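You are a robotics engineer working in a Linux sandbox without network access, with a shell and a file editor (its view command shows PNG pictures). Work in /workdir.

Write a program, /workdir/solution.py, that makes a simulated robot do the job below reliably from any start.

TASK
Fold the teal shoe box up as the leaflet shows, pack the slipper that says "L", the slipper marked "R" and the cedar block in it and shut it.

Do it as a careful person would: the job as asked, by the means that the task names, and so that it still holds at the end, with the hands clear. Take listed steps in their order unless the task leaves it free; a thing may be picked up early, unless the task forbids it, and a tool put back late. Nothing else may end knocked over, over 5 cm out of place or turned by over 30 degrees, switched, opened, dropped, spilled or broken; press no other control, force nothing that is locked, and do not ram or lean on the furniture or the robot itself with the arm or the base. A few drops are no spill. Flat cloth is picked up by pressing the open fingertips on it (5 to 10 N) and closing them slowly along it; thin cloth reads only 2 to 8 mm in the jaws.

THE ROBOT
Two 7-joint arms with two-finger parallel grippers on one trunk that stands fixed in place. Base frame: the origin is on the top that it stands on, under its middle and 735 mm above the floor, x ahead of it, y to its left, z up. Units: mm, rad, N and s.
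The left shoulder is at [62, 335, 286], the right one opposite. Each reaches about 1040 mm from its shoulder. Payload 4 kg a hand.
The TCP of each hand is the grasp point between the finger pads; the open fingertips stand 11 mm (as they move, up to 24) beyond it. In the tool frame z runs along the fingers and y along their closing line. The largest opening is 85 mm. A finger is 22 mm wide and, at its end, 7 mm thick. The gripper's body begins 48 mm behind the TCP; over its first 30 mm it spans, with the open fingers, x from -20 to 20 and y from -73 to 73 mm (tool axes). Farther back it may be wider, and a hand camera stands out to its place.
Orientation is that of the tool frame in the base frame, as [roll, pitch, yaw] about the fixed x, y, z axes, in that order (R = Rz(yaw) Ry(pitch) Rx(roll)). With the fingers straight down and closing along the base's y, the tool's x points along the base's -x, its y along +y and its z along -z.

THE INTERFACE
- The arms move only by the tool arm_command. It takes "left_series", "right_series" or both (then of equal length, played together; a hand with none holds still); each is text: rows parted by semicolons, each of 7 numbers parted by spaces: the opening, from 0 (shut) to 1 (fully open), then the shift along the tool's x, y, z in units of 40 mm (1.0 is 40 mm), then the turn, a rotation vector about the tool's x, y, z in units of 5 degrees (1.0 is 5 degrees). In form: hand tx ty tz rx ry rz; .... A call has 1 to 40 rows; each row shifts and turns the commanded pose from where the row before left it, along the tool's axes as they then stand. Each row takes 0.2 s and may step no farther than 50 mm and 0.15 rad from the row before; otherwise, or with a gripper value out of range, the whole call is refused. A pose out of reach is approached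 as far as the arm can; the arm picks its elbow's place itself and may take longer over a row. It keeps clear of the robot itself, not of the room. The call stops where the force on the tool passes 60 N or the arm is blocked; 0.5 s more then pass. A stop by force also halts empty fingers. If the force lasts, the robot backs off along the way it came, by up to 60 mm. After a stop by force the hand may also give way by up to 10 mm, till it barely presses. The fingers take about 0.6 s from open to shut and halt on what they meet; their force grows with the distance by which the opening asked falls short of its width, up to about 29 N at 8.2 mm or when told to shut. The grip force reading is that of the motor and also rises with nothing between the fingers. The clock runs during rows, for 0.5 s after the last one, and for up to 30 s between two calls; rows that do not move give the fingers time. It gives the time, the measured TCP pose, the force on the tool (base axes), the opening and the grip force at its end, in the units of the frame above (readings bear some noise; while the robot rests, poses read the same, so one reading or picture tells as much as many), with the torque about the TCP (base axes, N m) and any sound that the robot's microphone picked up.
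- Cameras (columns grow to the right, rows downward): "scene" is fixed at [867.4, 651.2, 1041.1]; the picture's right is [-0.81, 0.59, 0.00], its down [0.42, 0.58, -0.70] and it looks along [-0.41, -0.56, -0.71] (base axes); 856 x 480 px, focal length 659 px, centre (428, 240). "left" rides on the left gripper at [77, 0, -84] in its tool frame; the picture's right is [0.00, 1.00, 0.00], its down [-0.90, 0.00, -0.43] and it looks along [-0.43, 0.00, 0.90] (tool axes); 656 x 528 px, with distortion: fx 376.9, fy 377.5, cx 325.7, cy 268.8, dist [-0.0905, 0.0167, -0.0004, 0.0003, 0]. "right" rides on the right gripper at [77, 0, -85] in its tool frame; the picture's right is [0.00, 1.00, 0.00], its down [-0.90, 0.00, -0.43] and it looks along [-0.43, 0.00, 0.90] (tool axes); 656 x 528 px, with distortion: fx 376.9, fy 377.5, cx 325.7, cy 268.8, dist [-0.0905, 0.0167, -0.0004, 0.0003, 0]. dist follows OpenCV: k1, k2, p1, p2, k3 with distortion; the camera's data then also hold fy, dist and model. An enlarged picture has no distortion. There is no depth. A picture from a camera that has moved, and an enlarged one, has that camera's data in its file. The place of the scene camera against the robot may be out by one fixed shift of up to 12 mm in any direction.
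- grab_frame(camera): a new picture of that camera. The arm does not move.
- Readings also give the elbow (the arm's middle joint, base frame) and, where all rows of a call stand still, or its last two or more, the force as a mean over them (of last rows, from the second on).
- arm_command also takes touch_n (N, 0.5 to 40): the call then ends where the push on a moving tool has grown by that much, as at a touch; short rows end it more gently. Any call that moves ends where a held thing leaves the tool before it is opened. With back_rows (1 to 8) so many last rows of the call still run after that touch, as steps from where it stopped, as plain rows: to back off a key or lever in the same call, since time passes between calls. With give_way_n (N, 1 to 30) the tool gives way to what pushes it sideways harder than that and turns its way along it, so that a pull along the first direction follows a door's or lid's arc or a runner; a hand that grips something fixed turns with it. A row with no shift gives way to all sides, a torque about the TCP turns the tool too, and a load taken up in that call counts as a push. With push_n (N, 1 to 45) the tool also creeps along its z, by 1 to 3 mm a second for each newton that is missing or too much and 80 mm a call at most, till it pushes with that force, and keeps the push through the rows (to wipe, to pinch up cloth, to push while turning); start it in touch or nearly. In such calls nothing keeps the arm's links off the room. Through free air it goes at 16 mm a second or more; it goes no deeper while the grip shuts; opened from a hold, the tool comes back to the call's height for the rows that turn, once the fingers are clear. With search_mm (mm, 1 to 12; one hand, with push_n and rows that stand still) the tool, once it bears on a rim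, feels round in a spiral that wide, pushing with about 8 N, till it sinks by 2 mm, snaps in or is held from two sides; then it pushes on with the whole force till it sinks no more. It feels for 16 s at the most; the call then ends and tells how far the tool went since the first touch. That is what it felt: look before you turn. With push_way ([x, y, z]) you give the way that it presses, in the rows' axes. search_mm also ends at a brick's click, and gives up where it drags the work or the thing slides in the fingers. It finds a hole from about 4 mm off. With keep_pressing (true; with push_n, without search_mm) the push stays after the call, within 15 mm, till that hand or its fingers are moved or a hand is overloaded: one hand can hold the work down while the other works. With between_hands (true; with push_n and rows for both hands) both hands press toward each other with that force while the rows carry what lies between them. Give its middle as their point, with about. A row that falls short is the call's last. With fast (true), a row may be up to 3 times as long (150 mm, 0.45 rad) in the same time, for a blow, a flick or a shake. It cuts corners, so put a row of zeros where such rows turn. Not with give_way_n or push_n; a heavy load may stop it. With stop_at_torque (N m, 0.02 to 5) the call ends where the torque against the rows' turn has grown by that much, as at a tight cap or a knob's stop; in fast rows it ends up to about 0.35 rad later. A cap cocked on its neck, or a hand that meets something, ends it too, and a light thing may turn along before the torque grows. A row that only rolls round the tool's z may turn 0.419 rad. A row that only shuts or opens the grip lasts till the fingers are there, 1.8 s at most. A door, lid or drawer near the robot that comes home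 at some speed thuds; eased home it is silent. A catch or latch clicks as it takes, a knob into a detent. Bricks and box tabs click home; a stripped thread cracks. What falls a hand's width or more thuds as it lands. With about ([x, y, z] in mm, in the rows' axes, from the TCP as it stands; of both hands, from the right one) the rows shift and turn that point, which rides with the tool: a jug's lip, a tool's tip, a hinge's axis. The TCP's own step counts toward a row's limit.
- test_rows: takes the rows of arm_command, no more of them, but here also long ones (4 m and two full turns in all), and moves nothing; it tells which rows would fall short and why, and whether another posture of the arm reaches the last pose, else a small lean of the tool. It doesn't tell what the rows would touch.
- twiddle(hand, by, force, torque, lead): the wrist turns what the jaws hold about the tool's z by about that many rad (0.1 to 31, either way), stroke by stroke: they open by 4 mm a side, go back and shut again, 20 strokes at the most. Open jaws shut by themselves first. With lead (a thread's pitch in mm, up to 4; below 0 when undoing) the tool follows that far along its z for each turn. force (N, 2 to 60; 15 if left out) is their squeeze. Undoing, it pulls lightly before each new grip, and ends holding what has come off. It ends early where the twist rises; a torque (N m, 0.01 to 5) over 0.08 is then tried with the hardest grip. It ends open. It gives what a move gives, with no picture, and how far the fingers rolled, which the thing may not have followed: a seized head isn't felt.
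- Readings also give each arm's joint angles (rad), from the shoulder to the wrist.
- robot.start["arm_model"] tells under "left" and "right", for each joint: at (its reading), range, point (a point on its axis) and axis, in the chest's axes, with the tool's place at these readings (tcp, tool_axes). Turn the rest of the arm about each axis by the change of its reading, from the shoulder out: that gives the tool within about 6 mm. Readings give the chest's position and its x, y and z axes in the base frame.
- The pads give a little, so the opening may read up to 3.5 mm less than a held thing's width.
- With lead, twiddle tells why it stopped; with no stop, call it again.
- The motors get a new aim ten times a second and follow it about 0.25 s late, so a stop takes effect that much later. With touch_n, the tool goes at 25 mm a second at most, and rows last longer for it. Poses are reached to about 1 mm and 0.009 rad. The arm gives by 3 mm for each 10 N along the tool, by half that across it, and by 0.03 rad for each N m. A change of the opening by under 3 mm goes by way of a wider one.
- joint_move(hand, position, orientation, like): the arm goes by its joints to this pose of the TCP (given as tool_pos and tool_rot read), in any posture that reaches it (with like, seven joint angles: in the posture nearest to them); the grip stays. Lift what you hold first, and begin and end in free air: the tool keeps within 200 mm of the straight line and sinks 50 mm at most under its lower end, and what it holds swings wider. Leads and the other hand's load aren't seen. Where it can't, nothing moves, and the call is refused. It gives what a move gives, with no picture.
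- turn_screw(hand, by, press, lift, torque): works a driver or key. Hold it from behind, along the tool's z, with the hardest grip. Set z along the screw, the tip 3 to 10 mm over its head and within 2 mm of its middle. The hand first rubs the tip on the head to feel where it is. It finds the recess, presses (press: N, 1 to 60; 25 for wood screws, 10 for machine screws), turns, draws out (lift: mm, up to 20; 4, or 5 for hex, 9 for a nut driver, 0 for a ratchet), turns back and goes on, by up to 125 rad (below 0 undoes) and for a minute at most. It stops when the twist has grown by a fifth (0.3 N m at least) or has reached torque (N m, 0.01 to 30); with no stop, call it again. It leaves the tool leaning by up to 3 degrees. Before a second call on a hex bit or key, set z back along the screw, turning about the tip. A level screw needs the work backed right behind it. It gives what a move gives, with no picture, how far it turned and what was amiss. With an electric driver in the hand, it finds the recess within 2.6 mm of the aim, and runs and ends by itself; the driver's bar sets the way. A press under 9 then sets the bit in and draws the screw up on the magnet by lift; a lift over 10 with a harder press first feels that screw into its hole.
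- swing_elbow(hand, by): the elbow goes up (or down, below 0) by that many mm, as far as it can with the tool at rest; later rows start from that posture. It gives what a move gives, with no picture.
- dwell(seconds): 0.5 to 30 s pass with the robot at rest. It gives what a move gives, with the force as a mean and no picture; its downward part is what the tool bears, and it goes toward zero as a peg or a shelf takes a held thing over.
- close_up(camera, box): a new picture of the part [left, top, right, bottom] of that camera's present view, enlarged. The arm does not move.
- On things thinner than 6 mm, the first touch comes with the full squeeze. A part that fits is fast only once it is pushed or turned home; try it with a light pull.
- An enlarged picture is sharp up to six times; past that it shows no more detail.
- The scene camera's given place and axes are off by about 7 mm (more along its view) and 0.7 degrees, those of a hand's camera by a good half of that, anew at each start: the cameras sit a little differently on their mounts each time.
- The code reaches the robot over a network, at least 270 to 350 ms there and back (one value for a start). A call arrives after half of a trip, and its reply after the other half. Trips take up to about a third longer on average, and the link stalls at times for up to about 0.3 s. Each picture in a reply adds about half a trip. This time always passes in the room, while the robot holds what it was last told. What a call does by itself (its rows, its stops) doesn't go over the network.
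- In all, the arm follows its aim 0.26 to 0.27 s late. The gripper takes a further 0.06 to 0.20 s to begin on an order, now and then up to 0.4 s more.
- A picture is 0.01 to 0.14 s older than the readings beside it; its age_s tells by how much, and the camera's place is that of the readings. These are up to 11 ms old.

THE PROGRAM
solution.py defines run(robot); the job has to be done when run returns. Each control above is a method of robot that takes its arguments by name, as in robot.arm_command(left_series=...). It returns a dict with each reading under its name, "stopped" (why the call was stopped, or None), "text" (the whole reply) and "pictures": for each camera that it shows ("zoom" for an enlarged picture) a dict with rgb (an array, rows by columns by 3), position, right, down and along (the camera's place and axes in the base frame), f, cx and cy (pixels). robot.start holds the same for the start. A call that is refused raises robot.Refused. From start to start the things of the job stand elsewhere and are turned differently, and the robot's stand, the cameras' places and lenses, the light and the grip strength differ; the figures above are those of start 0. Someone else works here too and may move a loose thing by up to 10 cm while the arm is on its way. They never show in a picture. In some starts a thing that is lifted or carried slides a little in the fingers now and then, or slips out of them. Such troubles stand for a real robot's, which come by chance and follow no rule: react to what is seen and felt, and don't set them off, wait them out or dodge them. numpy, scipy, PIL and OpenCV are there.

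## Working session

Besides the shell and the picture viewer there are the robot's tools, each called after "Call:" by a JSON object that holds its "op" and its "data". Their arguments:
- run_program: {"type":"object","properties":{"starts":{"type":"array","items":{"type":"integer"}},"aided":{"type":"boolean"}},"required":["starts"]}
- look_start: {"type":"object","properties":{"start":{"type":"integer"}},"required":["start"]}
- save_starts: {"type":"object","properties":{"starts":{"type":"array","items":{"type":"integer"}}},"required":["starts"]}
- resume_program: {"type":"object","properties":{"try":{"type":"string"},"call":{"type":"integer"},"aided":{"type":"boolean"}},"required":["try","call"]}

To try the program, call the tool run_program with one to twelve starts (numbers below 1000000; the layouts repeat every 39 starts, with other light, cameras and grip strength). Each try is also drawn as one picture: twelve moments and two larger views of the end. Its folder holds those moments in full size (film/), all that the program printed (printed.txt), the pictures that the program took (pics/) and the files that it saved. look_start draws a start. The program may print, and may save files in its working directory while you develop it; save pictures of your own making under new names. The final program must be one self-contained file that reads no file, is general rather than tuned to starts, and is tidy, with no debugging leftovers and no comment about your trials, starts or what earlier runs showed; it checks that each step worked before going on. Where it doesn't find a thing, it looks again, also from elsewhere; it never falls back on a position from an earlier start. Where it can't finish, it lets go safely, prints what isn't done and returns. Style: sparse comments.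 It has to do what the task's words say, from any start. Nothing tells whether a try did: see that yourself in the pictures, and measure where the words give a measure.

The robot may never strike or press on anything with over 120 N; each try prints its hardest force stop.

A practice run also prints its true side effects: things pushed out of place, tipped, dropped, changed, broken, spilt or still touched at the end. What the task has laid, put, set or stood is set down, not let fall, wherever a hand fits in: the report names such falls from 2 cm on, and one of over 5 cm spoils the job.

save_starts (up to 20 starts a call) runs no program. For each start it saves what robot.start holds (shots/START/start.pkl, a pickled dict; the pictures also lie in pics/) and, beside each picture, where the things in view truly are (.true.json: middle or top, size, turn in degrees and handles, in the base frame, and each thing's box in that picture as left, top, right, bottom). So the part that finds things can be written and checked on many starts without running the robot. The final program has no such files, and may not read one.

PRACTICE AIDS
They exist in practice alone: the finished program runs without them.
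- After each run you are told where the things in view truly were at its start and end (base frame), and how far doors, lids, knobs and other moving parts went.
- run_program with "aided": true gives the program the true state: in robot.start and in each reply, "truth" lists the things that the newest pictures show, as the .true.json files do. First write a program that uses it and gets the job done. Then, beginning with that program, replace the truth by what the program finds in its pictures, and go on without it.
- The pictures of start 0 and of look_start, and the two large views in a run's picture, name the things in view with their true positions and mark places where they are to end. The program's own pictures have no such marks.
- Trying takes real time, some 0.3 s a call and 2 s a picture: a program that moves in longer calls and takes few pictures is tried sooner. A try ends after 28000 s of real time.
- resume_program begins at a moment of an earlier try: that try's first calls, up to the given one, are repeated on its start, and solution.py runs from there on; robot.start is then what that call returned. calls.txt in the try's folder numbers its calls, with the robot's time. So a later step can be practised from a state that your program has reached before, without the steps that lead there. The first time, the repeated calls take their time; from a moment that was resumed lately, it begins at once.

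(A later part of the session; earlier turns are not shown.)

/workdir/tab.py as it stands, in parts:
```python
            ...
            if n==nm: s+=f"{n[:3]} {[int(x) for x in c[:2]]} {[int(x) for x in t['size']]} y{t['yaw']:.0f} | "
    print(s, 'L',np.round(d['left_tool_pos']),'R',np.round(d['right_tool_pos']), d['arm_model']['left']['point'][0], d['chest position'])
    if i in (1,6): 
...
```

View /tmp/m.png

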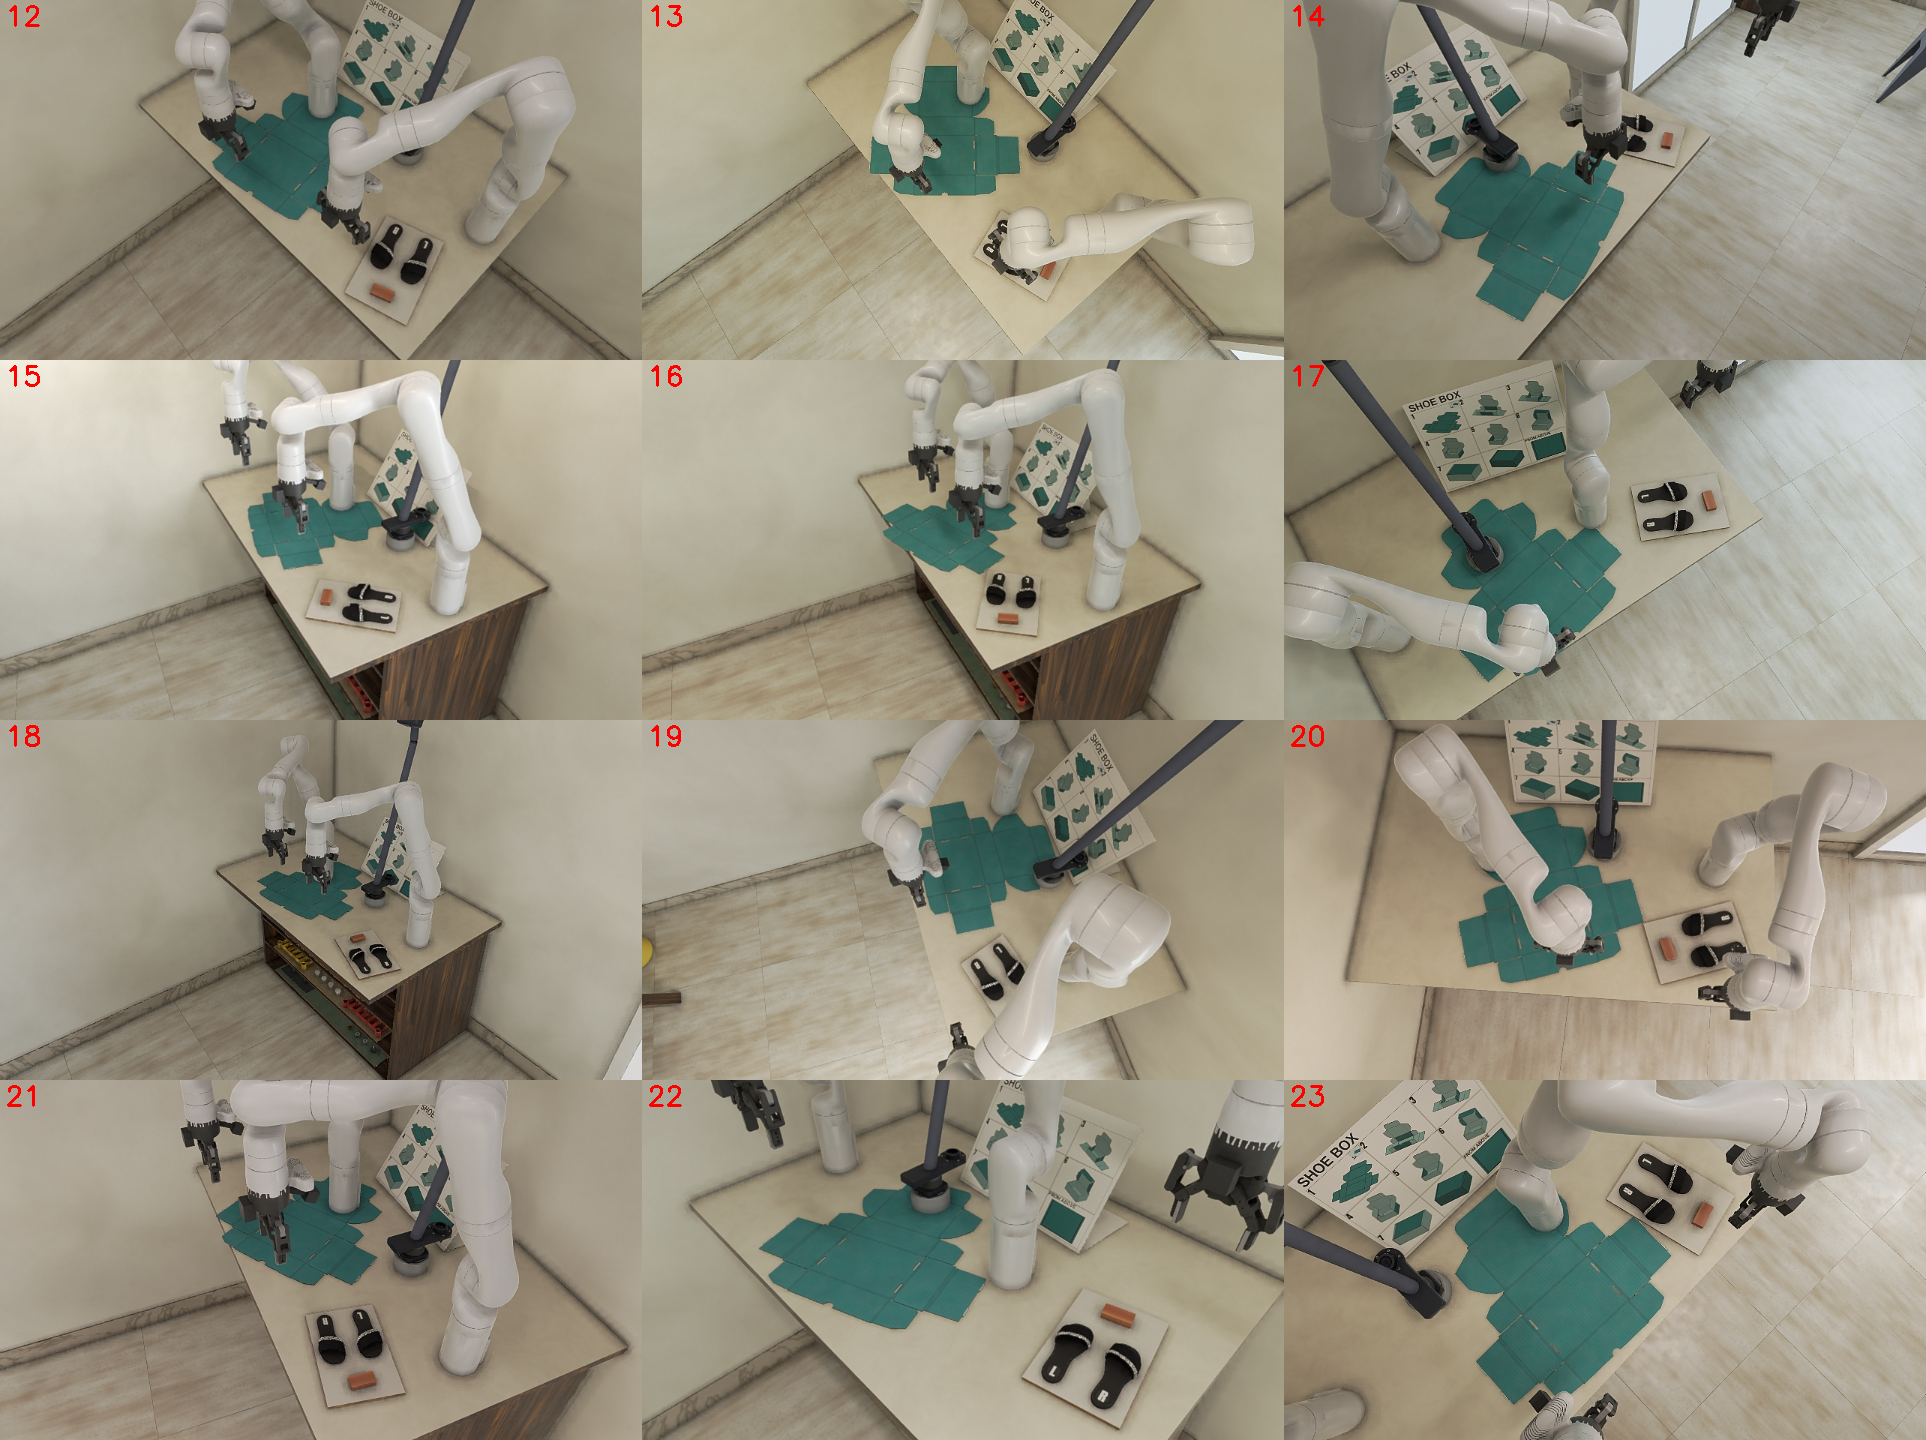

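View /tmp/m2.png

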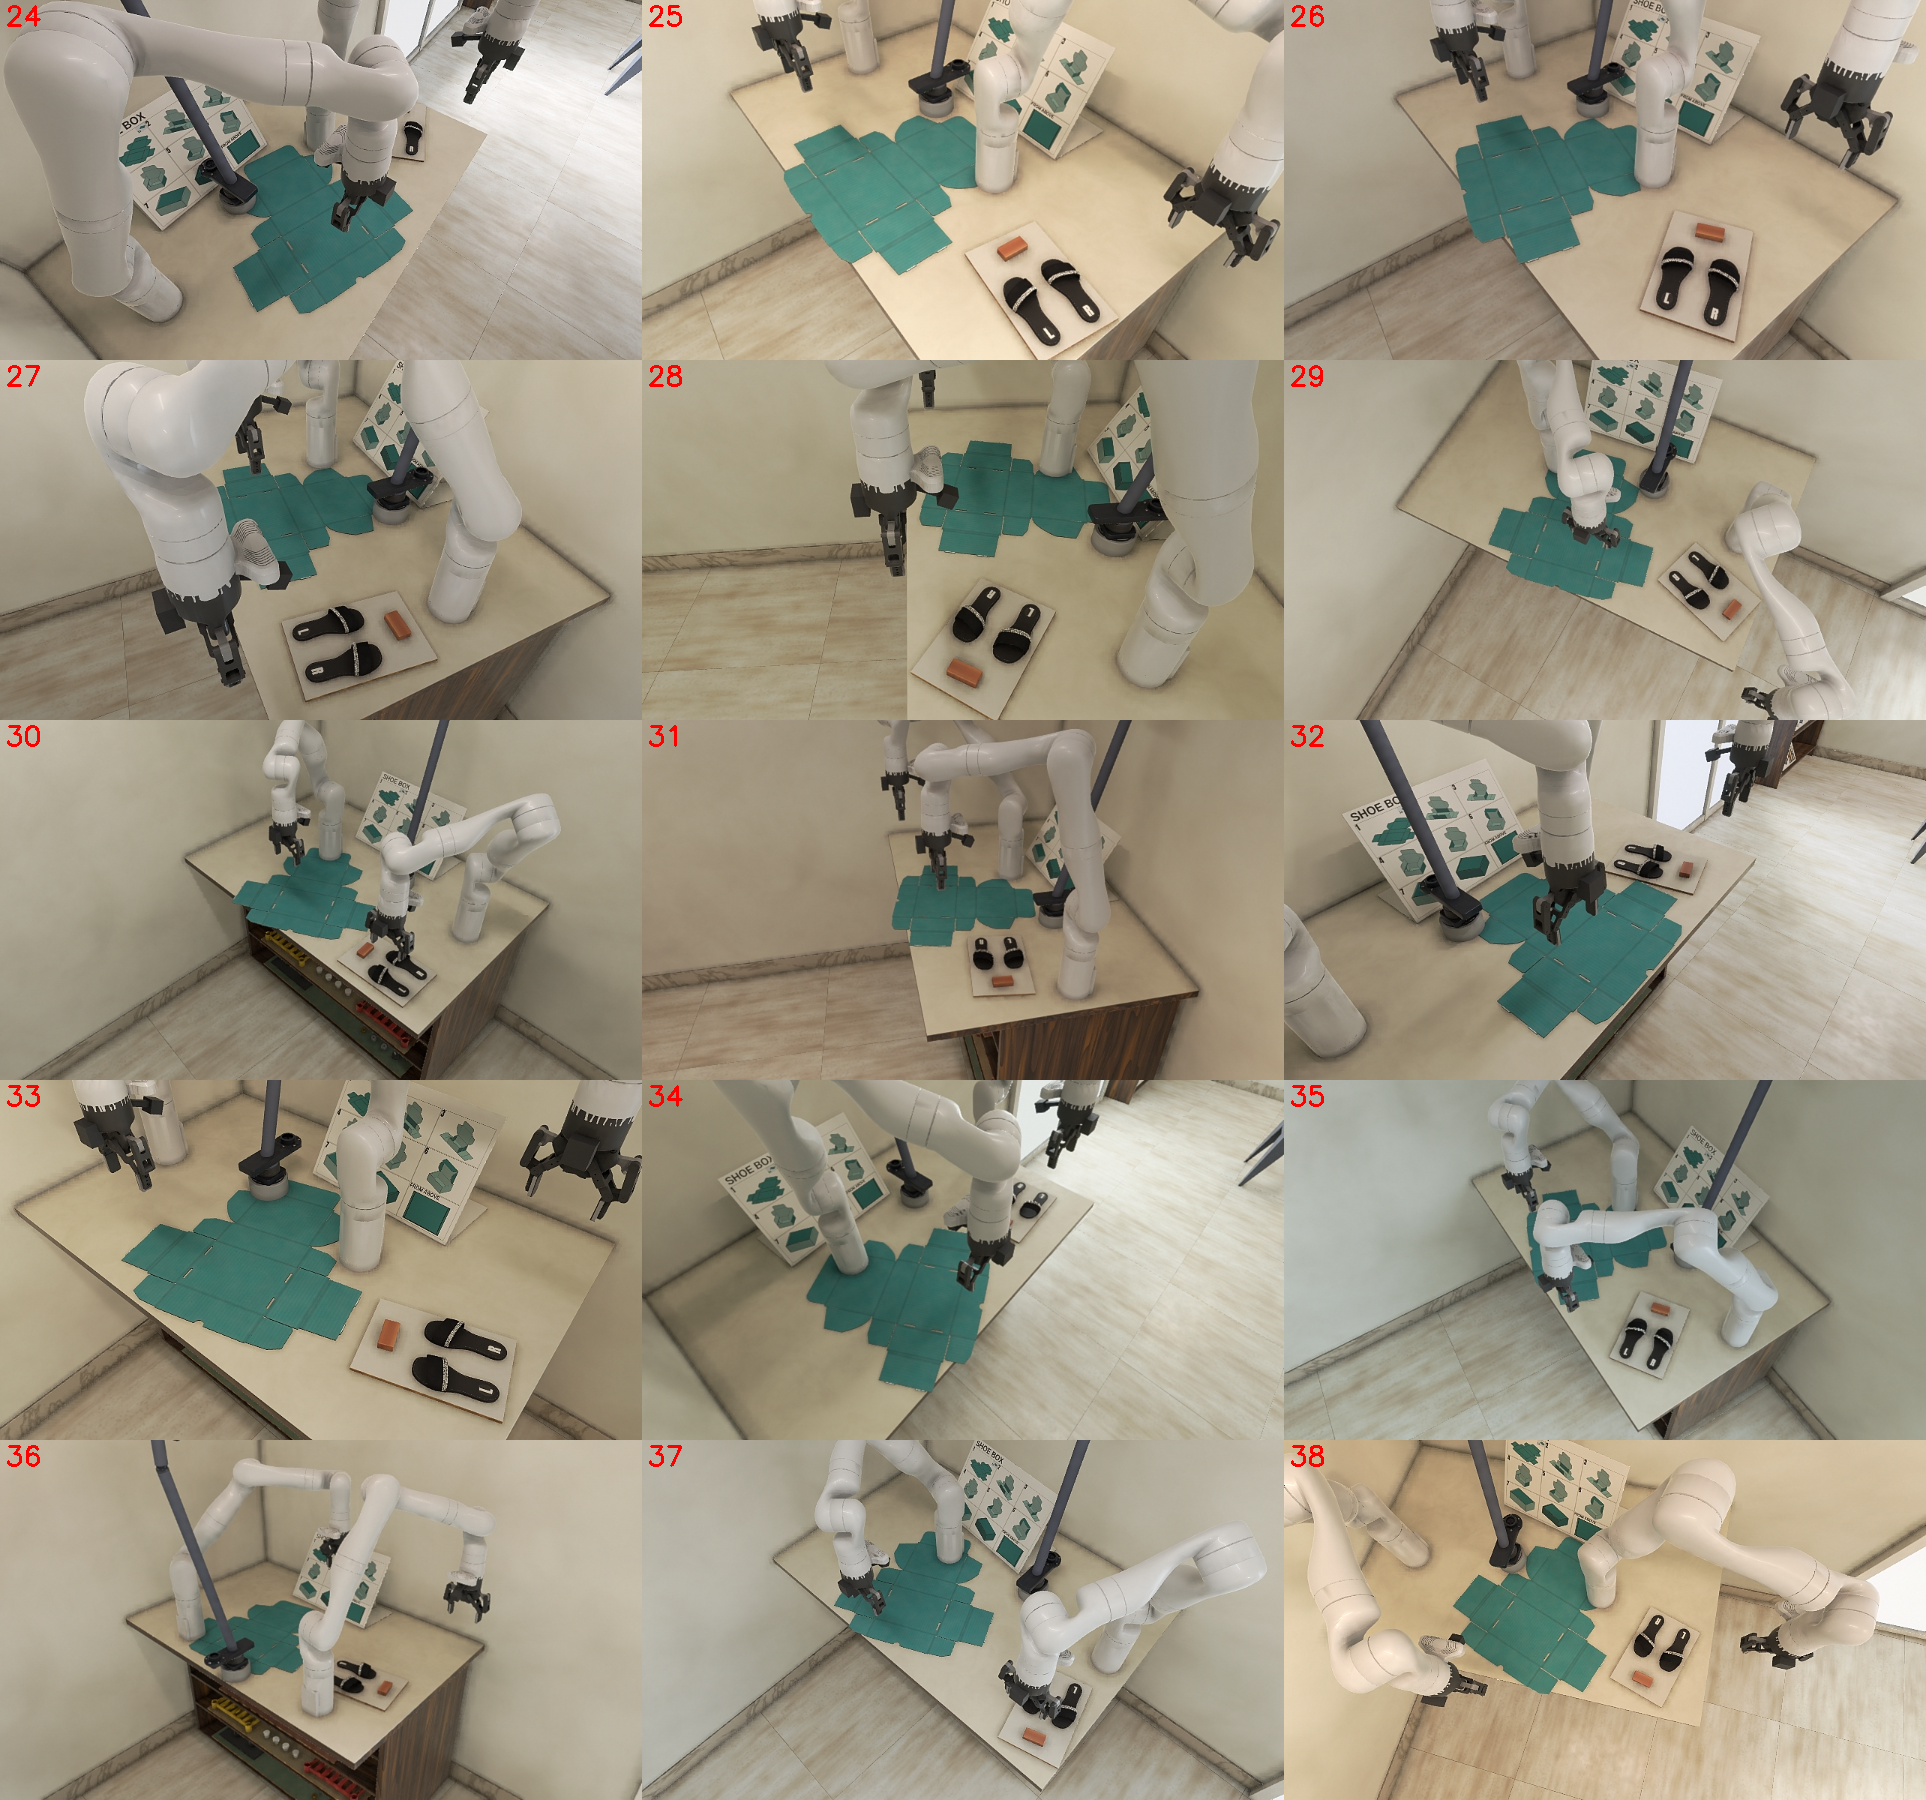

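```bash
cd /workdir; cat > solution.py <<'E'
import numpy as np, cv2, time
def run(robot):
    print([a for a in dir(robot) if not a.startswith('_')])
    print(robot.start.get('truth'))
    for i,b in enumerate([[145,0,385,180],[150,30,240,110],[220,20,310,100],[290,0,380,80],[160,80,260,140],[230,65,320,125],[300,50,380,110],[190,115,280,180],[260,100,340,160],[310,85,390,145]]):
        r=robot.close_up(camera='scene',box=b)
        p=r['pictures']['zoom']; print(p['rgb'].shape, r['text'][:300])
        cv2.imwrite(f'leaf{i}.png',p['rgb'][:,:,::-1])
E
```

```text
(no output)
```

Call:
{"op": "run_program", "data": {"starts": [17], "aided": true}}

```text
start 17: the program ran to its end; ended at 5 s after 10 calls; force stops 0; side effects: none; picture: runs/003_start17/film.png
truly, at the start (base frame, mm): teal shoe box middle [198.0, 70.0, 2.0], turned 101.0 degrees; slipper middle [126.0, 545.0, 25.0], turned 67.0 degrees; teal shoe box inside top [194.0, 69.0, 3.0], turned 101.0 degrees; slipper middle [211.0, 507.0, 25.0], turned 64.0 degrees; cedar block middle [223.0, 649.0, 17.0], turned -20.0 degrees; teal shoe box left front ear middle [332.0, -45.0, 2.0], turned to -0.0 degrees (shut 90.0, open 0.0); teal shoe box front wall middle [306.0, 91.0, 2.0], turned to 0.0 degrees (shut 90.0, open 0.0); teal shoe box left outer wall middle [226.0, -72.0, 2.0], turned to 0.0 degrees (shut 90.0, open 0.0); teal shoe box left wall top middle [234.0, -111.0, 2.0], turned to 0.0 degrees (shut 90.0, open 0.0); teal shoe box left inner wall middle [241.0, -150.0, 2.0], turned to 0.0 degrees (shut 90.0, open 0.0); teal shoe box right front ear middle [278.0, 227.0, 2.0], turned to -0.0 degrees (shut 90.0, open 0.0); white work board middle [187.0, 567.0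, 4.0], turned -24.0 degrees; teal shoe box left back ear middle [118.0, -87.0, 2.0], turned to 0.0 degrees (shut 90.0, open 0.0); teal shoe box right outer wall middle [170.0, 212.0, 2.0], turned to 0.0 degrees (shut 90.0, open 0.0); teal shoe box back wall middle [89.0, 48.0, 2.0], turned to -0.0 degrees (shut 90.0, open 0.0); teal shoe box right wall top middle [162.0, 251.0, 2.0], turned to 0.0 degrees (shut 90.0, open 0.0)
truly, at the end (base frame, mm): teal shoe box middle [198.0, 70.0, 2.0], turned 101.0 degrees; slipper middle [126.0, 545.0, 25.0], turned 67.0 degrees; teal shoe box inside top [194.0, 69.0, 3.0], turned 101.0 degrees; slipper middle [211.0, 507.0, 25.0], turned 64.0 degrees; cedar block middle [223.0, 649.0, 17.0], turned -20.0 degrees; teal shoe box left front ear middle [332.0, -45.0, 2.0], turned to -0.0 degrees (shut 90.0, open 0.0); teal shoe box front wall middle [306.0, 91.0, 2.0], turned to 0.0 degrees (shut 90.0, open 0.0); teal shoe box left outer wall middle [226.0, -72.0, 2.0], turned to 0.0 degrees (shut 90.0, open 0.0); teal shoe box left wall top middle [234.0, -111.0, 2.0], turned to 0.0 degrees (shut 90.0, open 0.0); teal shoe box left inner wall middle [241.0, -150.0, 2.0], turned to 0.0 degrees (shut 90.0, open 0.0); teal shoe box right front ear middle [278.0, 227.0, 2.0], turned to -0.0 degrees (shut 90.0, open 0.0); white work board middle [187.0, 567.0, 4.0], turned -24.0 degrees; teal shoe box left back ear middle [118.0, -87.0, 2.0], turned to 0.0 degrees (shut 90.0, open 0.0); teal shoe box right outer wall middle [170.0, 212.0, 2.0], turned to 0.0 degrees (shut 90.0, open 0.0); teal shoe box back wall middle [89.0, 48.0, 2.0], turned to -0.0 degrees (shut 90.0, open 0.0); teal shoe box right wall top middle [162.0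, 251.0, 2.0], turned to 0.0 degrees (shut 90.0, open 0.0)
truly, parts that move: teal shoe box left front ear turns from 90 (shut) to 0 (open) degrees: -0 at the start, -0 to -0 on the way, -0 at the end; teal shoe box front wall turns from 90 (shut) to 0 (open) degrees: 0 at the start, 0 to 0 on the way, 0 at the end; teal shoe box left outer wall turns from 90 (shut) to 0 (open) degrees: 0 at the start, 0 to 0 on the way, 0 at the end; teal shoe box left wall top turns from 90 (shut) to 0 (open) degrees: 0 at the start, 0 to 0 on the way, 0 at the end; teal shoe box left inner wall turns from 90 (shut) to 0 (open) degrees: 0 at the start, 0 to 0 on the way, 0 at the end; teal shoe box right front ear turns from 90 (shut) to 0 (open) degrees: -0 at the start, -0 to -0 on the way, -0 at the end; teal shoe box left back ear turns from 90 (shut) to 0 (open) degrees: 0 at the start, 0 to 0 on the way, 0 at the end; teal shoe box right outer wall turns from 90 (shut) to 0 (open) degrees: 0 at the start, 0 to 0 on the way, 0 at the end
front wall', 'centre': [306.0, 91.0, 2.0], 'moves': 'turns', 'axis': [0.19, -0.98, 0.0], 'pivot': [270.0, 84.0, 2.0], 'now': 0.0, 'shut_open': [90.0, 0.0]}, {'name': 'teal shoe box left outer wall', 'centre': [226.0, -72.0, 2.0], 'moves': 'turns', 'axis': [-0.98, -0.19, 0.0], 'pivot': [219.0, -36.0, 2.0], 'now': 0.0, 'shut_open': [90.0, 0.0]}, {'name': 'teal shoe box left wall top', 'centre': [234.0, -111.0, 2.0], 'moves': 'turns', 'axis': [-0.98, -0.19, 0.0], 'pivot': [233.0, -108.0, 2.0], 'now': 0.0, 'shut_open': [90.0, 0.0]}, {'name': 'teal shoe box left inner wall', 'centre': [241.0, -150.0, 2.0], 'handles': [[247.0, -178.0, 2.0]], 'moves': 'turns', 'axis': [-0.98, -0.19, 0.0], 'pivot': [234.0, -115.0, 2.0], 'now': 0.0, 'shut_open': [90.0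, 0.0]}, {'name': 'teal shoe box right front ear', 'centre': [278.0, 227.0, 2.0], 'handles': [[269.0, 254.0, 2.0]], 'moves': 'turns', 'axis': [0.98, 0.19, 0.0], 'pivot': [287.0, 194.0, 2.0], 'now': -0.0, 'shut_open': [90.0, 0.0]}, {'name': 'white work board', 'centre': [187.0, 567.0, 4.0], 'size': [180.0, 270.0, 8.0], 'yaw': -24.0, 'tilt': 0, 'foot_top_z': [0.0, 8.0]}, {'name': 'teal shoe box left back ear', 'centre': [118.0, -87.0, 2.0], 'handles': [[127.0, -114.0, 2.0]], 'moves': 'turns', 'axis': [-0.98, -0.19, 0.0], 'pivot': [109.0, -55.0, 2.0], 'now': 0.0, 'shut_open': [90.0, 0.0]}, {'name': 'teal shoe box right outer wall', 'centre': [170.0, 212.0, 2.0], 'moves': 'turns', 'axis': [0.98, 0.19, 0.0], 'pivot': [177.0, 176.0, 2.0], 'now': 0.0, 'shut_open': [90.0, 0.0]}, {'name': 'teal shoe box back wall', 'centre': [89.0, 48.0, 2.0], 'moves': 'turns', 'axis': [-0.19, 0.98, 0.0], 'pivot': [125.0, 56.0, 2.0], 'now': -0.0, 'shut_open': [90.0, 0.0]}, {'name': 'teal shoe box right wall top', 'centre': [162.0, 251.0, 2.0], 'moves': 'turns', 'axis': [0.98, 0.19, 0.0], 'pivot': [163.0, 248.0, 2.0], 'now': 0.0, 'shut_open': [90.0, 0.0]}]
(480, 856, 3) 2.67 times; it has an f, cx and cy of its own
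(480, 856, 3) 6.00 times; it has an f, cx and cy of its own
(480, 856, 3) 6.00 times; it has an f, cx and cy of its own
(480, 856, 3) 6.00 times; it has an f, cx and cy of its own
(480, 856, 3) 8.00 times; it has an f, cx and cy of its own
(480, 856, 3) 8.00 times; it has an f, cx and cy of its own
(480, 856, 3) 8.00 times; it has an f, cx and cy of its own
(480, 856, 3) 7.38 times; it has an f, cx and cy of its own
(480, 856, 3) 8.00 times; it has an f, cx and cy of its own
(480, 856, 3) 8.00 times; it has an f, cx and cy of its own
```

```bash
cd /workdir; ls -R runs/003_start17 | head -60; head -c 600 runs/003_start17/printed.txt; python3 -c "
import cv2,numpy as np
ims=[cv2.resize(cv2.imread(f'runs/003_start17/leaf{i}.png'),(642,360)) for i in range(1,10)]
cv2.imwrite('/tmp/m.png',np.vstack([np.hstack(ims[i*3:i*3+3]) for i in range(3)]))"
```

```text
runs/003_start17:
calls.txt
film
film.png
leaf0.png
leaf1.png
leaf2.png
leaf3.png
leaf4.png
leaf5.png
leaf6.png
leaf7.png
leaf8.png
leaf9.png
pics
printed.txt
solution.py

runs/003_start17/film:
00_0s.png
01_0s.png
02_0s.png
03_0s.png
04_0s.png
05_0s.png
06_5s.png
07_5s.png
08_5s.png
09_5s.png
10_5s.png
11_5s.png

runs/003_start17/pics:
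000_left.json
000_left.png
000_right.json
000_right.png
000_scene.json
000_scene.png
001_zoom.json
001_zoom.png
002_zoom.json
002_zoom.png
003_zoom.json
003_zoom.png
004_zoom.json
004_zoom.png
005_zoom.json
005_zoom.png
006_zoom.json
006_zoom.png
007_zoom.json
007_zoom.png
008_zoom.json
008_zoom.png
009_zoom.json
009_zoom.png
010_zoom.json
010_zoom.png
['Refused', 'start']
[{'name': 'teal shoe box', 'centre': [198.0, 70.0, 2.0], 'size': [216.0, 148.0, 3.0], 'yaw': 101.0, 'tilt': 0, 'foot_top_z': [0.0, 3.0]}, {'name': 'slipper', 'centre': [126.0, 545.0, 25.0], 'size': [152.0, 64.0, 34.0], 'yaw': 67.0, 'tilt': 0, 'foot_top_z': [8.0, 42.0]}, {'name': 'teal shoe box inside', 'top': [194.0, 69.0, 3.0], 'size': [172.0, 121.0], 'yaw': 101.0}, {'name': 'slipper', 'centre': [211.0, 507.0, 25.0], 'size': [152.0, 64.0, 34.0], 'yaw': 64.0, 'tilt': 0, 'foot_top_z': [8.0, 42.0]}, {'name': 'cedar block', 'centre': [223.0, 649.0, 17.0], 'size': [60.0, 30.0,
```

View /tmp/m.png

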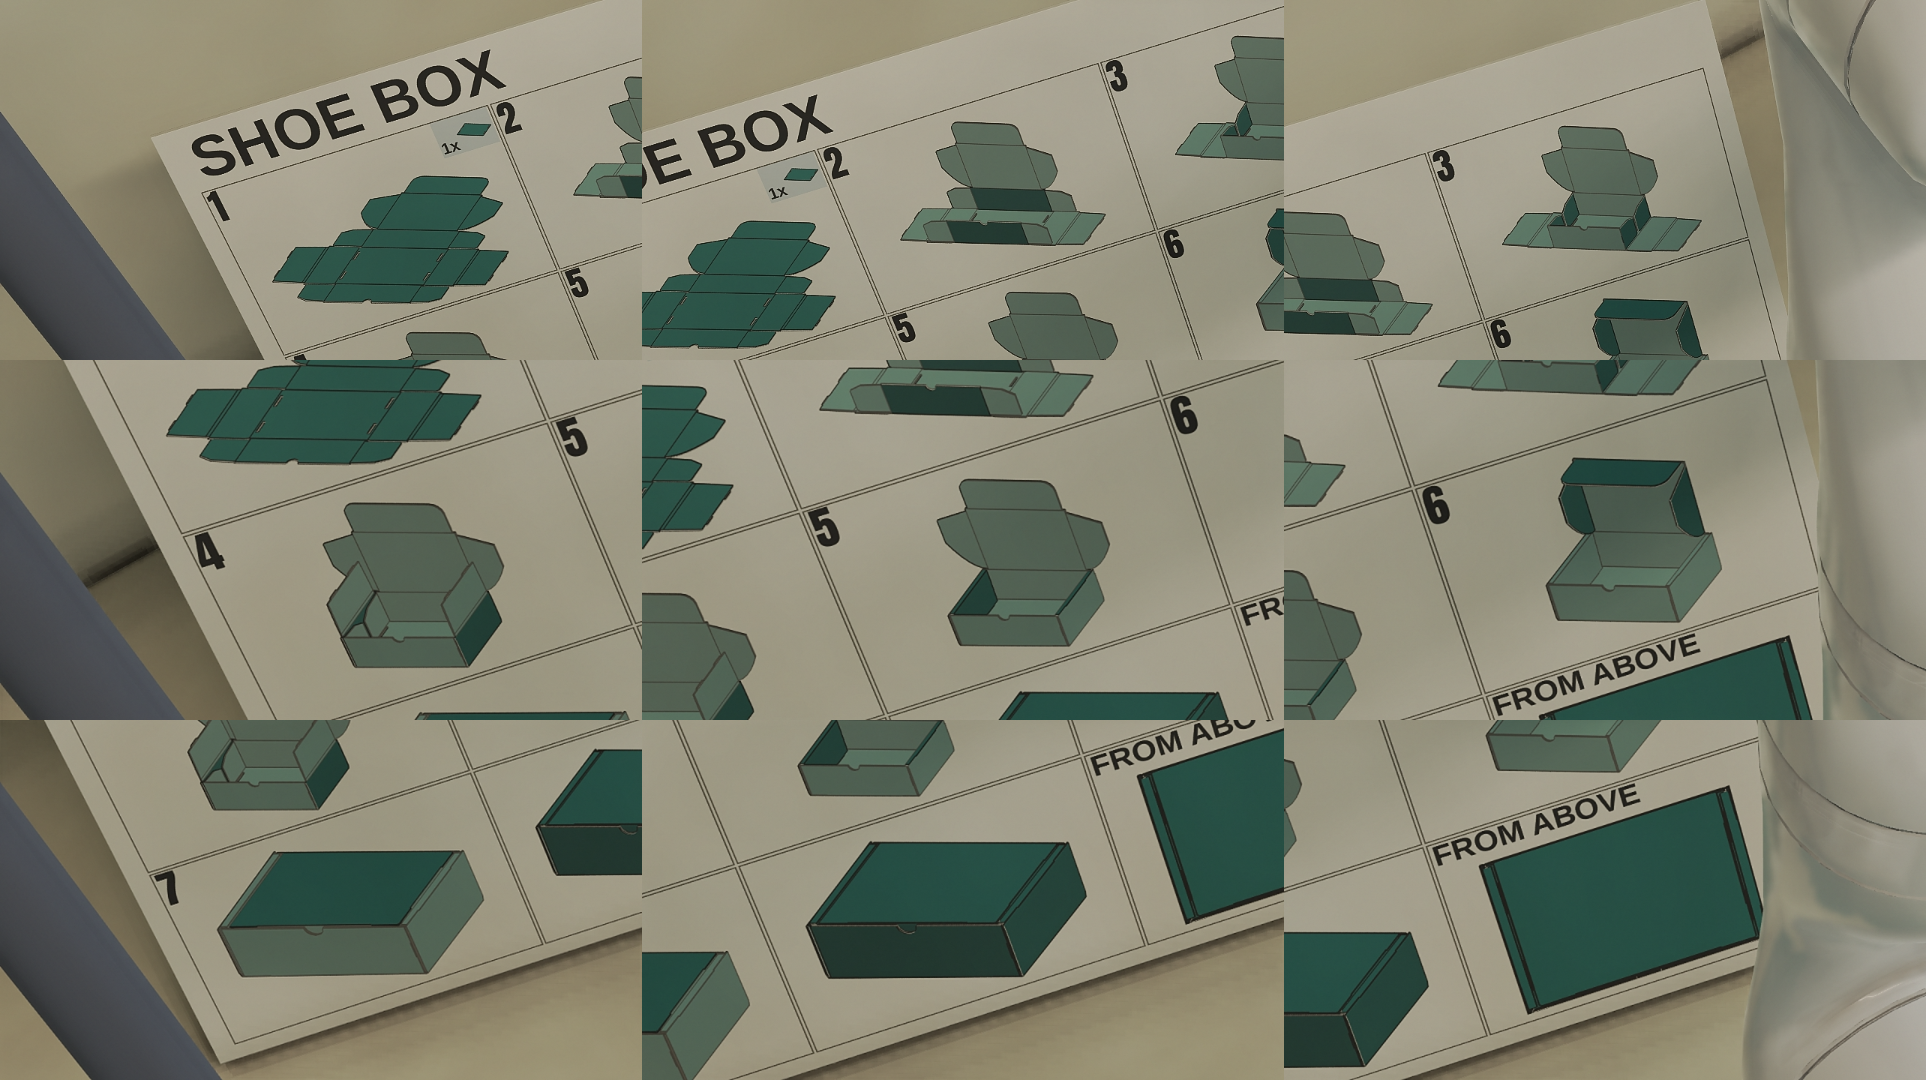

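```bash
cd /workdir; pip list 2>/dev/null | head -40; which gcc g++ cc; mkdir -p dev; cat > dev/base.py <<'E'
import time
import numpy as np
import cv2
from scipy.spatial.transform import Rotation as Rot

def unit(v):
    v = np.asarray(v, float)
    return v / np.linalg.norm(v)
def rot(axis, deg):
    return Rot.from_rotvec(unit(axis) * np.radians(deg)).as_matrix()
def frame(z, x):
    z = unit(z); x = np.asarray(x, float); x = unit(x - z * (x @ z))
    return np.column_stack([x, np.cross(z, x), z])
EX, EY, EZ = np.eye(3)
HANDS = ('left', 'right')
np.set_printoptions(precision=1, suppress=True, linewidth=200)

class Rig:
    def __init__(s, robot):
        s.robot = robot; s.p = {}; s.R = {}; s.g = {}; s.f = {}; s.q = {}; s.w = {}; s.truth = {}; s.tq = {}
        s.take(robot.start)
        if not s.p: s.take(robot.dwell(seconds=0.5))
        for h in HANDS: s.g[h] = min(1, max(0, s.w[h] / 85)) if s.w[h] > 5 else 0
    def take(s, r):
        s.last = r
        for t in r.get('truth') or []:
            s.truth[t['name'].replace('teal shoe box', '').strip()] = t
        if 'left_tool_pos' not in r: return r
        for h in HANDS:
            s.p[h] = np.array(r[h + '_tool_pos'], float)
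            s.R[h] = Rot.from_euler('xyz', r[h + '_tool_rot']).as_matrix()
            s.f[h] = np.array(r[h + '_contact_force']); s.q[h] = np.array(r[h + '_joint angles']); s.w[h] = r[h + '_width']
            s.tq[h] = np.array(r[h + '_ft_torque'])
        return r
    def go(s, step=40, turn=0.14, **kw):
        paths = {h: kw.pop(h) for h in HANDS if h in kw}
        paths = {h: (v if isinstance(v, list) else [v]) for h, v in paths.items()}
        cur = {h: (s.p[h], s.R[h], s.g[h]) for h in paths}
        rows = {h: [] for h in paths}
        for i in range(max(map(len, paths.values()))):
            nxt = {}; n = 1
            for h, v in paths.items():
                w = tuple(v[min(i, len(v) - 1)]) + (None, None)
                nxt[h] = tuple(cur[h][k] if w[k] is None else w[k] for k in range(3))
                n = max(n, int(np.ceil(np.linalg.norm(nxt[h][0] - cur[h][0]) / step)), int(np.ceil(Rot.from_matrix(cur[h][1].T @ nxt[h][1]).magnitude() / turn)))
            for h in paths:
                p, R, _ = cur[h]; d = (nxt[h][0] - p) / n; rv = Rot.from_matrix(R.T @ nxt[h][1]).as_rotvec() / n
                for k in range(n):
                    rows[h].append([nxt[h][2], *(R.T @ d / 40), *(np.degrees(rv) / 5)])
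                    R = R @ Rot.from_rotvec(rv).as_matrix()
            cur = nxt
        n = len(rows[h])
        for a in range(0, n, 40):
            args = {h + '_series': '; '.join(' '.join('%.4f' % x for x in r) for r in rows[h][a:a + 40]) for h in paths}
            r = s.take(s.robot.arm_command(**args, **kw))
            if r['stopped']: print('STOP', r['stopped']); break
        for h in paths: s.g[h] = cur[h][2]
        s.err = {h: s.p[h] - cur[h][0] for h in paths}
        return r
    def jump(s, h, p, R, like=None):
        kw = {} if like is None else {'like': list(map(float, like))}
        return s.take(s.robot.joint_move(hand=h, position=list(map(float, p)), orientation=list(map(float, Rot.from_matrix(R).as_euler('xyz'))), **kw))
    def snap(s, cam, name=None):
        r = s.take(s.robot.grab_frame(camera=cam)); p = r['pictures'][cam]
        if name: cv2.imwrite(name + '.png', p['rgb'][:, :, ::-1])
        return p
    def zoom(s, cam, pt, half, name, pic=None):
        p = pic or s.snap(cam); d = np.asarray(pt) - p['position']; z = d @ p['along']
        u = p['cx'] + p['f'] * (d @ p['right']) / z; v = p['cy'] + p['f'] * (d @ p['down']) / z; k = half * p['f'] / z
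        H, W = p['rgb'].shape[:2]
        r = s.take(s.robot.close_up(camera=cam, box=[int(max(0, u - k)), int(max(0, v - k)), int(min(W, u + k)), int(min(H, v + k))]))
        cv2.imwrite(name + '.png', r['pictures']['zoom']['rgb'][:, :, ::-1])
    def angles(s):
        b = s.truth['']
        return f"box {b['centre']} y{b['yaw']} t{b['tilt']} " + ' '.join(''.join(w[0] for w in k.split()) + '=%.0f' % t['now'] for k, t in sorted(s.truth.items()) if 'now' in t and abs(t['now']) > 0.5)
E
cat > dev/e1.py <<'E'
def run(robot):
    r = Rig(robot)
    b = r.truth['']; B = rot(EZ, b['yaw'] - 90); c = np.array(b['centre']) * [1, 1, 0]
    W = lambda *p: c + B @ np.array(p, float)
    t = time.time()
    # camera straight down
    Rl = B @ frame(-EZ, -EX) @ rot(EY, 25.5)
    def cam_at(p): return (p - Rl @ np.array([77, 0, -85]), Rl)
    o = r.go(right=cam_at(W(0, 0, 420))); print(o['text'], o.keys(), o['pictures'].keys(), time.time() - t)
    r.snap('right', 'a')
    for i, p in enumerate([(40, -150, 230), (40, 150, 230), (-110, -120, 260)]):
        o = r.go(right=cam_at(W(*p))); print(r.err, r.q['right'], time.time() - t)
        r.snap('right', f'b{i}')
    print(r.truth.keys())
    # view the left gripper
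    r.go(right=([400, -200, 300], frame(-EZ, -EX)))
    r.jump('left', [400, 500, 300], frame(-EZ, -EX))
    r.go(left=(np.array([400, 250, 200.]), frame(-EZ, -EX)))
    Rs = frame(EY, EZ) @ rot(EY, 25.5) @ rot(EY, -10)
    o = r.jump('right', np.array([400, -150, 350]) - Rs @ np.array([77, 0, -85]), Rs); print(o['text'])
    r.snap('right', 'g0')
    r.go(left=(None, frame(-EZ, EY))); r.snap('right', 'g1')
    r.go(left=(None, None, 0)); r.snap('right', 'g2')
    r.zoom('right', r.p['left'] + [0, 0, 50], 90, 'z2')
    r.go(left=(None, None, 0.5))
    r.zoom('right', r.p['left'] + [0, 0, 50], 90, 'z1')
    r.go(left=(None, None, 1))
    r.zoom('right', r.p['left'] + [0, 0, 50], 90, 'z0')
    o = r.go(left=(None, frame(-EZ, -EX), 0))
    r.zoom('right', r.p['left'] + [-20, 0, 70], 110, 'z3')
    print(o['text'], time.time() - t)
E
cat dev/base.py dev/e1.py > solution.py
```

```text
which: no gcc in (/usr/local/sbin:/usr/local/bin:/usr/sbin:/usr/bin:/sbin:/bin)
which: no g++ in (/usr/local/sbin:/usr/local/bin:/usr/sbin:/usr/bin:/sbin:/bin)
which: no cc in (/usr/local/sbin:/usr/local/bin:/usr/sbin:/usr/bin:/sbin:/bin)
```

Call:
{"op": "run_program", "data": {"starts": [6], "aided": true}}

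```text
start 6: the program crashed; ended at 20 s after 12 calls; force stops 0; side effects: none; picture: runs/004_start6/film.png
truly, at the start (base frame, mm): teal shoe box middle [340.0, 126.0, 2.0], turned 91.0 degrees; slipper middle [228.0, 494.0, 25.0], turned 135.0 degrees; teal shoe box inside top [336.0, 126.0, 3.0], turned 91.0 degrees; slipper middle [295.0, 559.0, 25.0], turned 132.0 degrees; cedar block middle [168.0, 624.0, 17.0], turned 48.0 degrees; teal shoe box left outer wall middle [343.0, -19.0, 2.0], turned to 0.0 degrees (shut 90.0, open 0.0); teal shoe box left front ear middle [452.0, -10.0, 2.0], turned to -0.0 degrees (shut 90.0, open 0.0); teal shoe box left wall top middle [344.0, -59.0, 2.0], turned to 0.0 degrees (shut 90.0, open 0.0); teal shoe box front wall middle [450.0, 129.0, 2.0], turned to 0.0 degrees (shut 90.0, open 0.0); teal shoe box left inner wall middle [345.0, -98.0, 2.0], turned to 0.0 degrees (shut 90.0, open 0.0); teal shoe box left back ear middle [234.0, -15.0, 2.0], turned to 0.0 degrees (shut 90.0, open 0.0); white work board middle [230.0, 559.0, 4.0], turned 44.0 degrees; teal shoe box back wall middle [229.0, 123.0, 2.0], turned to -0.0 degrees (shut 90.0, open 0.0); teal shoe box right outer wall middle [336.0, 271.0, 2.0], turned to 0.0 degrees (shut 90.0, open 0.0); teal shoe box right front ear middle [446.0, 267.0, 2.0], turned to 0.0 degrees (shut 90.0, open 0.0); teal shoe box right inner wall middle [334.0, 350.0, 2.0], turned to 0.0 degrees (shut 90.0, open 0.0)
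truly, at the end (base frame, mm): teal shoe box middle [340.0, 126.0, 2.0], turned 91.0 degrees; slipper middle [228.0, 494.0, 25.0], turned 135.0 degrees; teal shoe box inside top [336.0, 126.0, 3.0], turned 91.0 degrees; slipper middle [295.0, 559.0, 25.0], turned 132.0 degrees; teal shoe box right front ear middle [446.0, 267.0, 2.0], turned to 0.0 degrees (shut 90.0, open 0.0); teal shoe box right outer wall middle [336.0, 271.0, 2.0], turned to 0.0 degrees (shut 90.0, open 0.0); teal shoe box right wall top middle [335.0, 311.0, 2.0], turned to 0.0 degrees (shut 90.0, open 0.0); teal shoe box right inner wall middle [334.0, 350.0, 2.0], turned to 0.0 degrees (shut 90.0, open 0.0); teal shoe box front wall middle [450.0, 129.0, 2.0], turned to 0.0 degrees (shut 90.0, open 0.0); teal shoe box right back ear middle [227.0, 262.0, 2.0], turned to 0.0 degrees (shut 90.0, open 0.0); teal shoe box back wall middle [229.0, 123.0, 2.0], turned to -0.0 degrees (shut 90.0, open 0.0); teal shoe box left inner wall middle [345.0, -98.0, 2.0], turned to 0.0 degrees (shut 90.0, open 0.0); teal shoe box left wall top middle [344.0, -59.0, 2.0], turned to 0.0 degrees (shut 90.0, open 0.0); teal shoe box left front ear middle [452.0, -10.0, 2.0], turned to -0.0 degrees (shut 90.0, open 0.0); teal shoe box left outer wall middle [343.0, -19.0, 2.0], turned to 0.0 degrees (shut 90.0, open 0.0); teal shoe box right lid wing middle [116.0, 246.0, 2.0], turned to 0.0 degrees (shut 90.0, open 0.0)
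truly, parts that move: teal shoe box left outer wall turns from 90 (shut) to 0 (open) degrees: 0 at the start, 0 to 0 on the way, 0 at the end; teal shoe box left front ear turns from 90 (shut) to 0 (open) degrees: -0 at the start, -0 to -0 on the way, -0 at the end; teal shoe box left wall top turns from 90 (shut) to 0 (open) degrees: 0 at the start, 0 to 0 on the way, 0 at the end; teal shoe box front wall turns from 90 (shut) to 0 (open) degrees: 0 at the start, 0 to 0 on the way, 0 at the end; teal shoe box left inner wall turns from 90 (shut) to 0 (open) degrees: 0 at the start, 0 to 0 on the way, 0 at the end; teal shoe box left back ear turns from 90 (shut) to 0 (open) degrees: 0 at the start, 0 to 0 on the way, 0 at the end; teal shoe box back wall turns from 90 (shut) to 0 (open) degrees: -0 at the start, -0 to -0 on the way, -0 at the end; teal shoe box right outer wall turns from 90 (shut) to 0 (open) degrees: 0 at the start, 0 to 0 on the way, 0 at the end
ol_pos: [372.9, 126.7, 308.5]
right_tool_rot: [-3.136, -0.443, -3.126]
right_contact_force: [-0.1, 0.5, -0.3]
right_ft_torque: [-0.02, 0.0, 0.01]
right_width: 85.1
right_grasp_force: 0.0
right_joint angles: [0.789, 0.897, -0.044, 0.548, -0.305, 1.998, 2.251]
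right_elbow: [296.7, -102.2, 550.8]
right joints allow a turn about the tool's z of: [5.411, -0.873]
chest position: [-0.1, 0.0, 285.6]
chest axes: [[1.0, 0.0, 0.0], [0.0, 1.0, 0.0], [0.0, 0.0, 1.0]] dict_keys(['stopped', 'text', 'clock', 'left_tool_pos', 'left_tool_rot', 'left_contact_force', 'left_ft_torque', 'left_width', 'left_grasp_force', 'left_joint angles', 'left_elbow', 'right_tool_pos', 'right_tool_rot', 'right_contact_force', 'right_ft_torque', 'right_width', 'right_grasp_force', 'right_joint angles', 'right_elbow', "right joints allow a turn about the tool's z of", 'chest position', 'chest axes', 'truth', 'pictures']) dict_keys([]) 1.1646275520324707
{'right': array([-4.3,  1.1, -2.9])} [ 0.6  0.8 -0.   1.3 -0.2  1.4  2.7] 3.7816860675811768
{'right': array([  3.5, -71.6,   2.2])} [ 0.8  1.4 -0.   0.  -0.3  2.   2.2] 6.8194825649261475
{'right': array([-1.6,  2.2,  1.2])} [ 0.8  0.6 -0.   1.7 -0.3  1.2  2.5] 10.001960277557373
dict_keys(['', 'slipper', 'inside', 'cedar block', 'left outer wall', 'left front ear', 'left wall top', 'front wall', 'left inner wall', 'left back ear', 'white work board', 'back wall', 'right outer wall', 'right front ear', 'right inner wall', 'right wall top', 'right back ear', 'left lid wing', 'lid', 'tuck flap'])
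Traceback (most recent call last):
  File "solution.py", line 95, in run
    o = r.jump('right', np.array([400, -150, 350]) - Rs @ np.array([77, 0, -85]), Rs); print(o['text'])
  File "solution.py", line 62, in jump
    return s.take(s.robot.joint_move(hand=h, position=list(map(float, p)), orientation=list(map(float, Rot.from_matrix(R).as_euler('xyz'))), **kw))
                  ~~~~~~~~~~~~~~~~~~^^^^^^^^^^^^^^^^^^^^^^^^^^^^^^^^^^^^^^^^^^^^^^^^^^^^^^^^^^^^^^^^^^^^^^^^^^^^^^^^^^^^^^^^^^^^^^^^^^^^^^^^^^^^^^
Refused: it found no way there; nothing moved
```

```bash
cd /workdir; cat > mont.py <<'E'
import sys,cv2,numpy as np,glob,os
cols=int(sys.argv[1]); w=int(sys.argv[2]); fs=sys.argv[3:]
ims=[cv2.imread(f) for f in fs]
ims=[cv2.resize(i,(w,int(w*i.shape[0]/i.shape[1])),interpolation=cv2.INTER_AREA) for i in ims]
h=max(i.shape[0] for i in ims)
ims=[np.pad(i,((0,h-i.shape[0]),(0,0),(0,0))) for i in ims]
for i,f in zip(ims,fs): cv2.putText(i,os.path.basename(f)[:-4],(4,18),0,0.6,(0,0,255),2)
while len(ims)%cols: ims.append(ims[0]*0)
cv2.imwrite('/tmp/m.png',np.vstack([np.hstack(ims[i:i+cols]) for i in range(0,len(ims),cols)]))
E
python3 mont.py 2 656 runs/004_start6/[ab]*.png
```

```text
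(no output)
```

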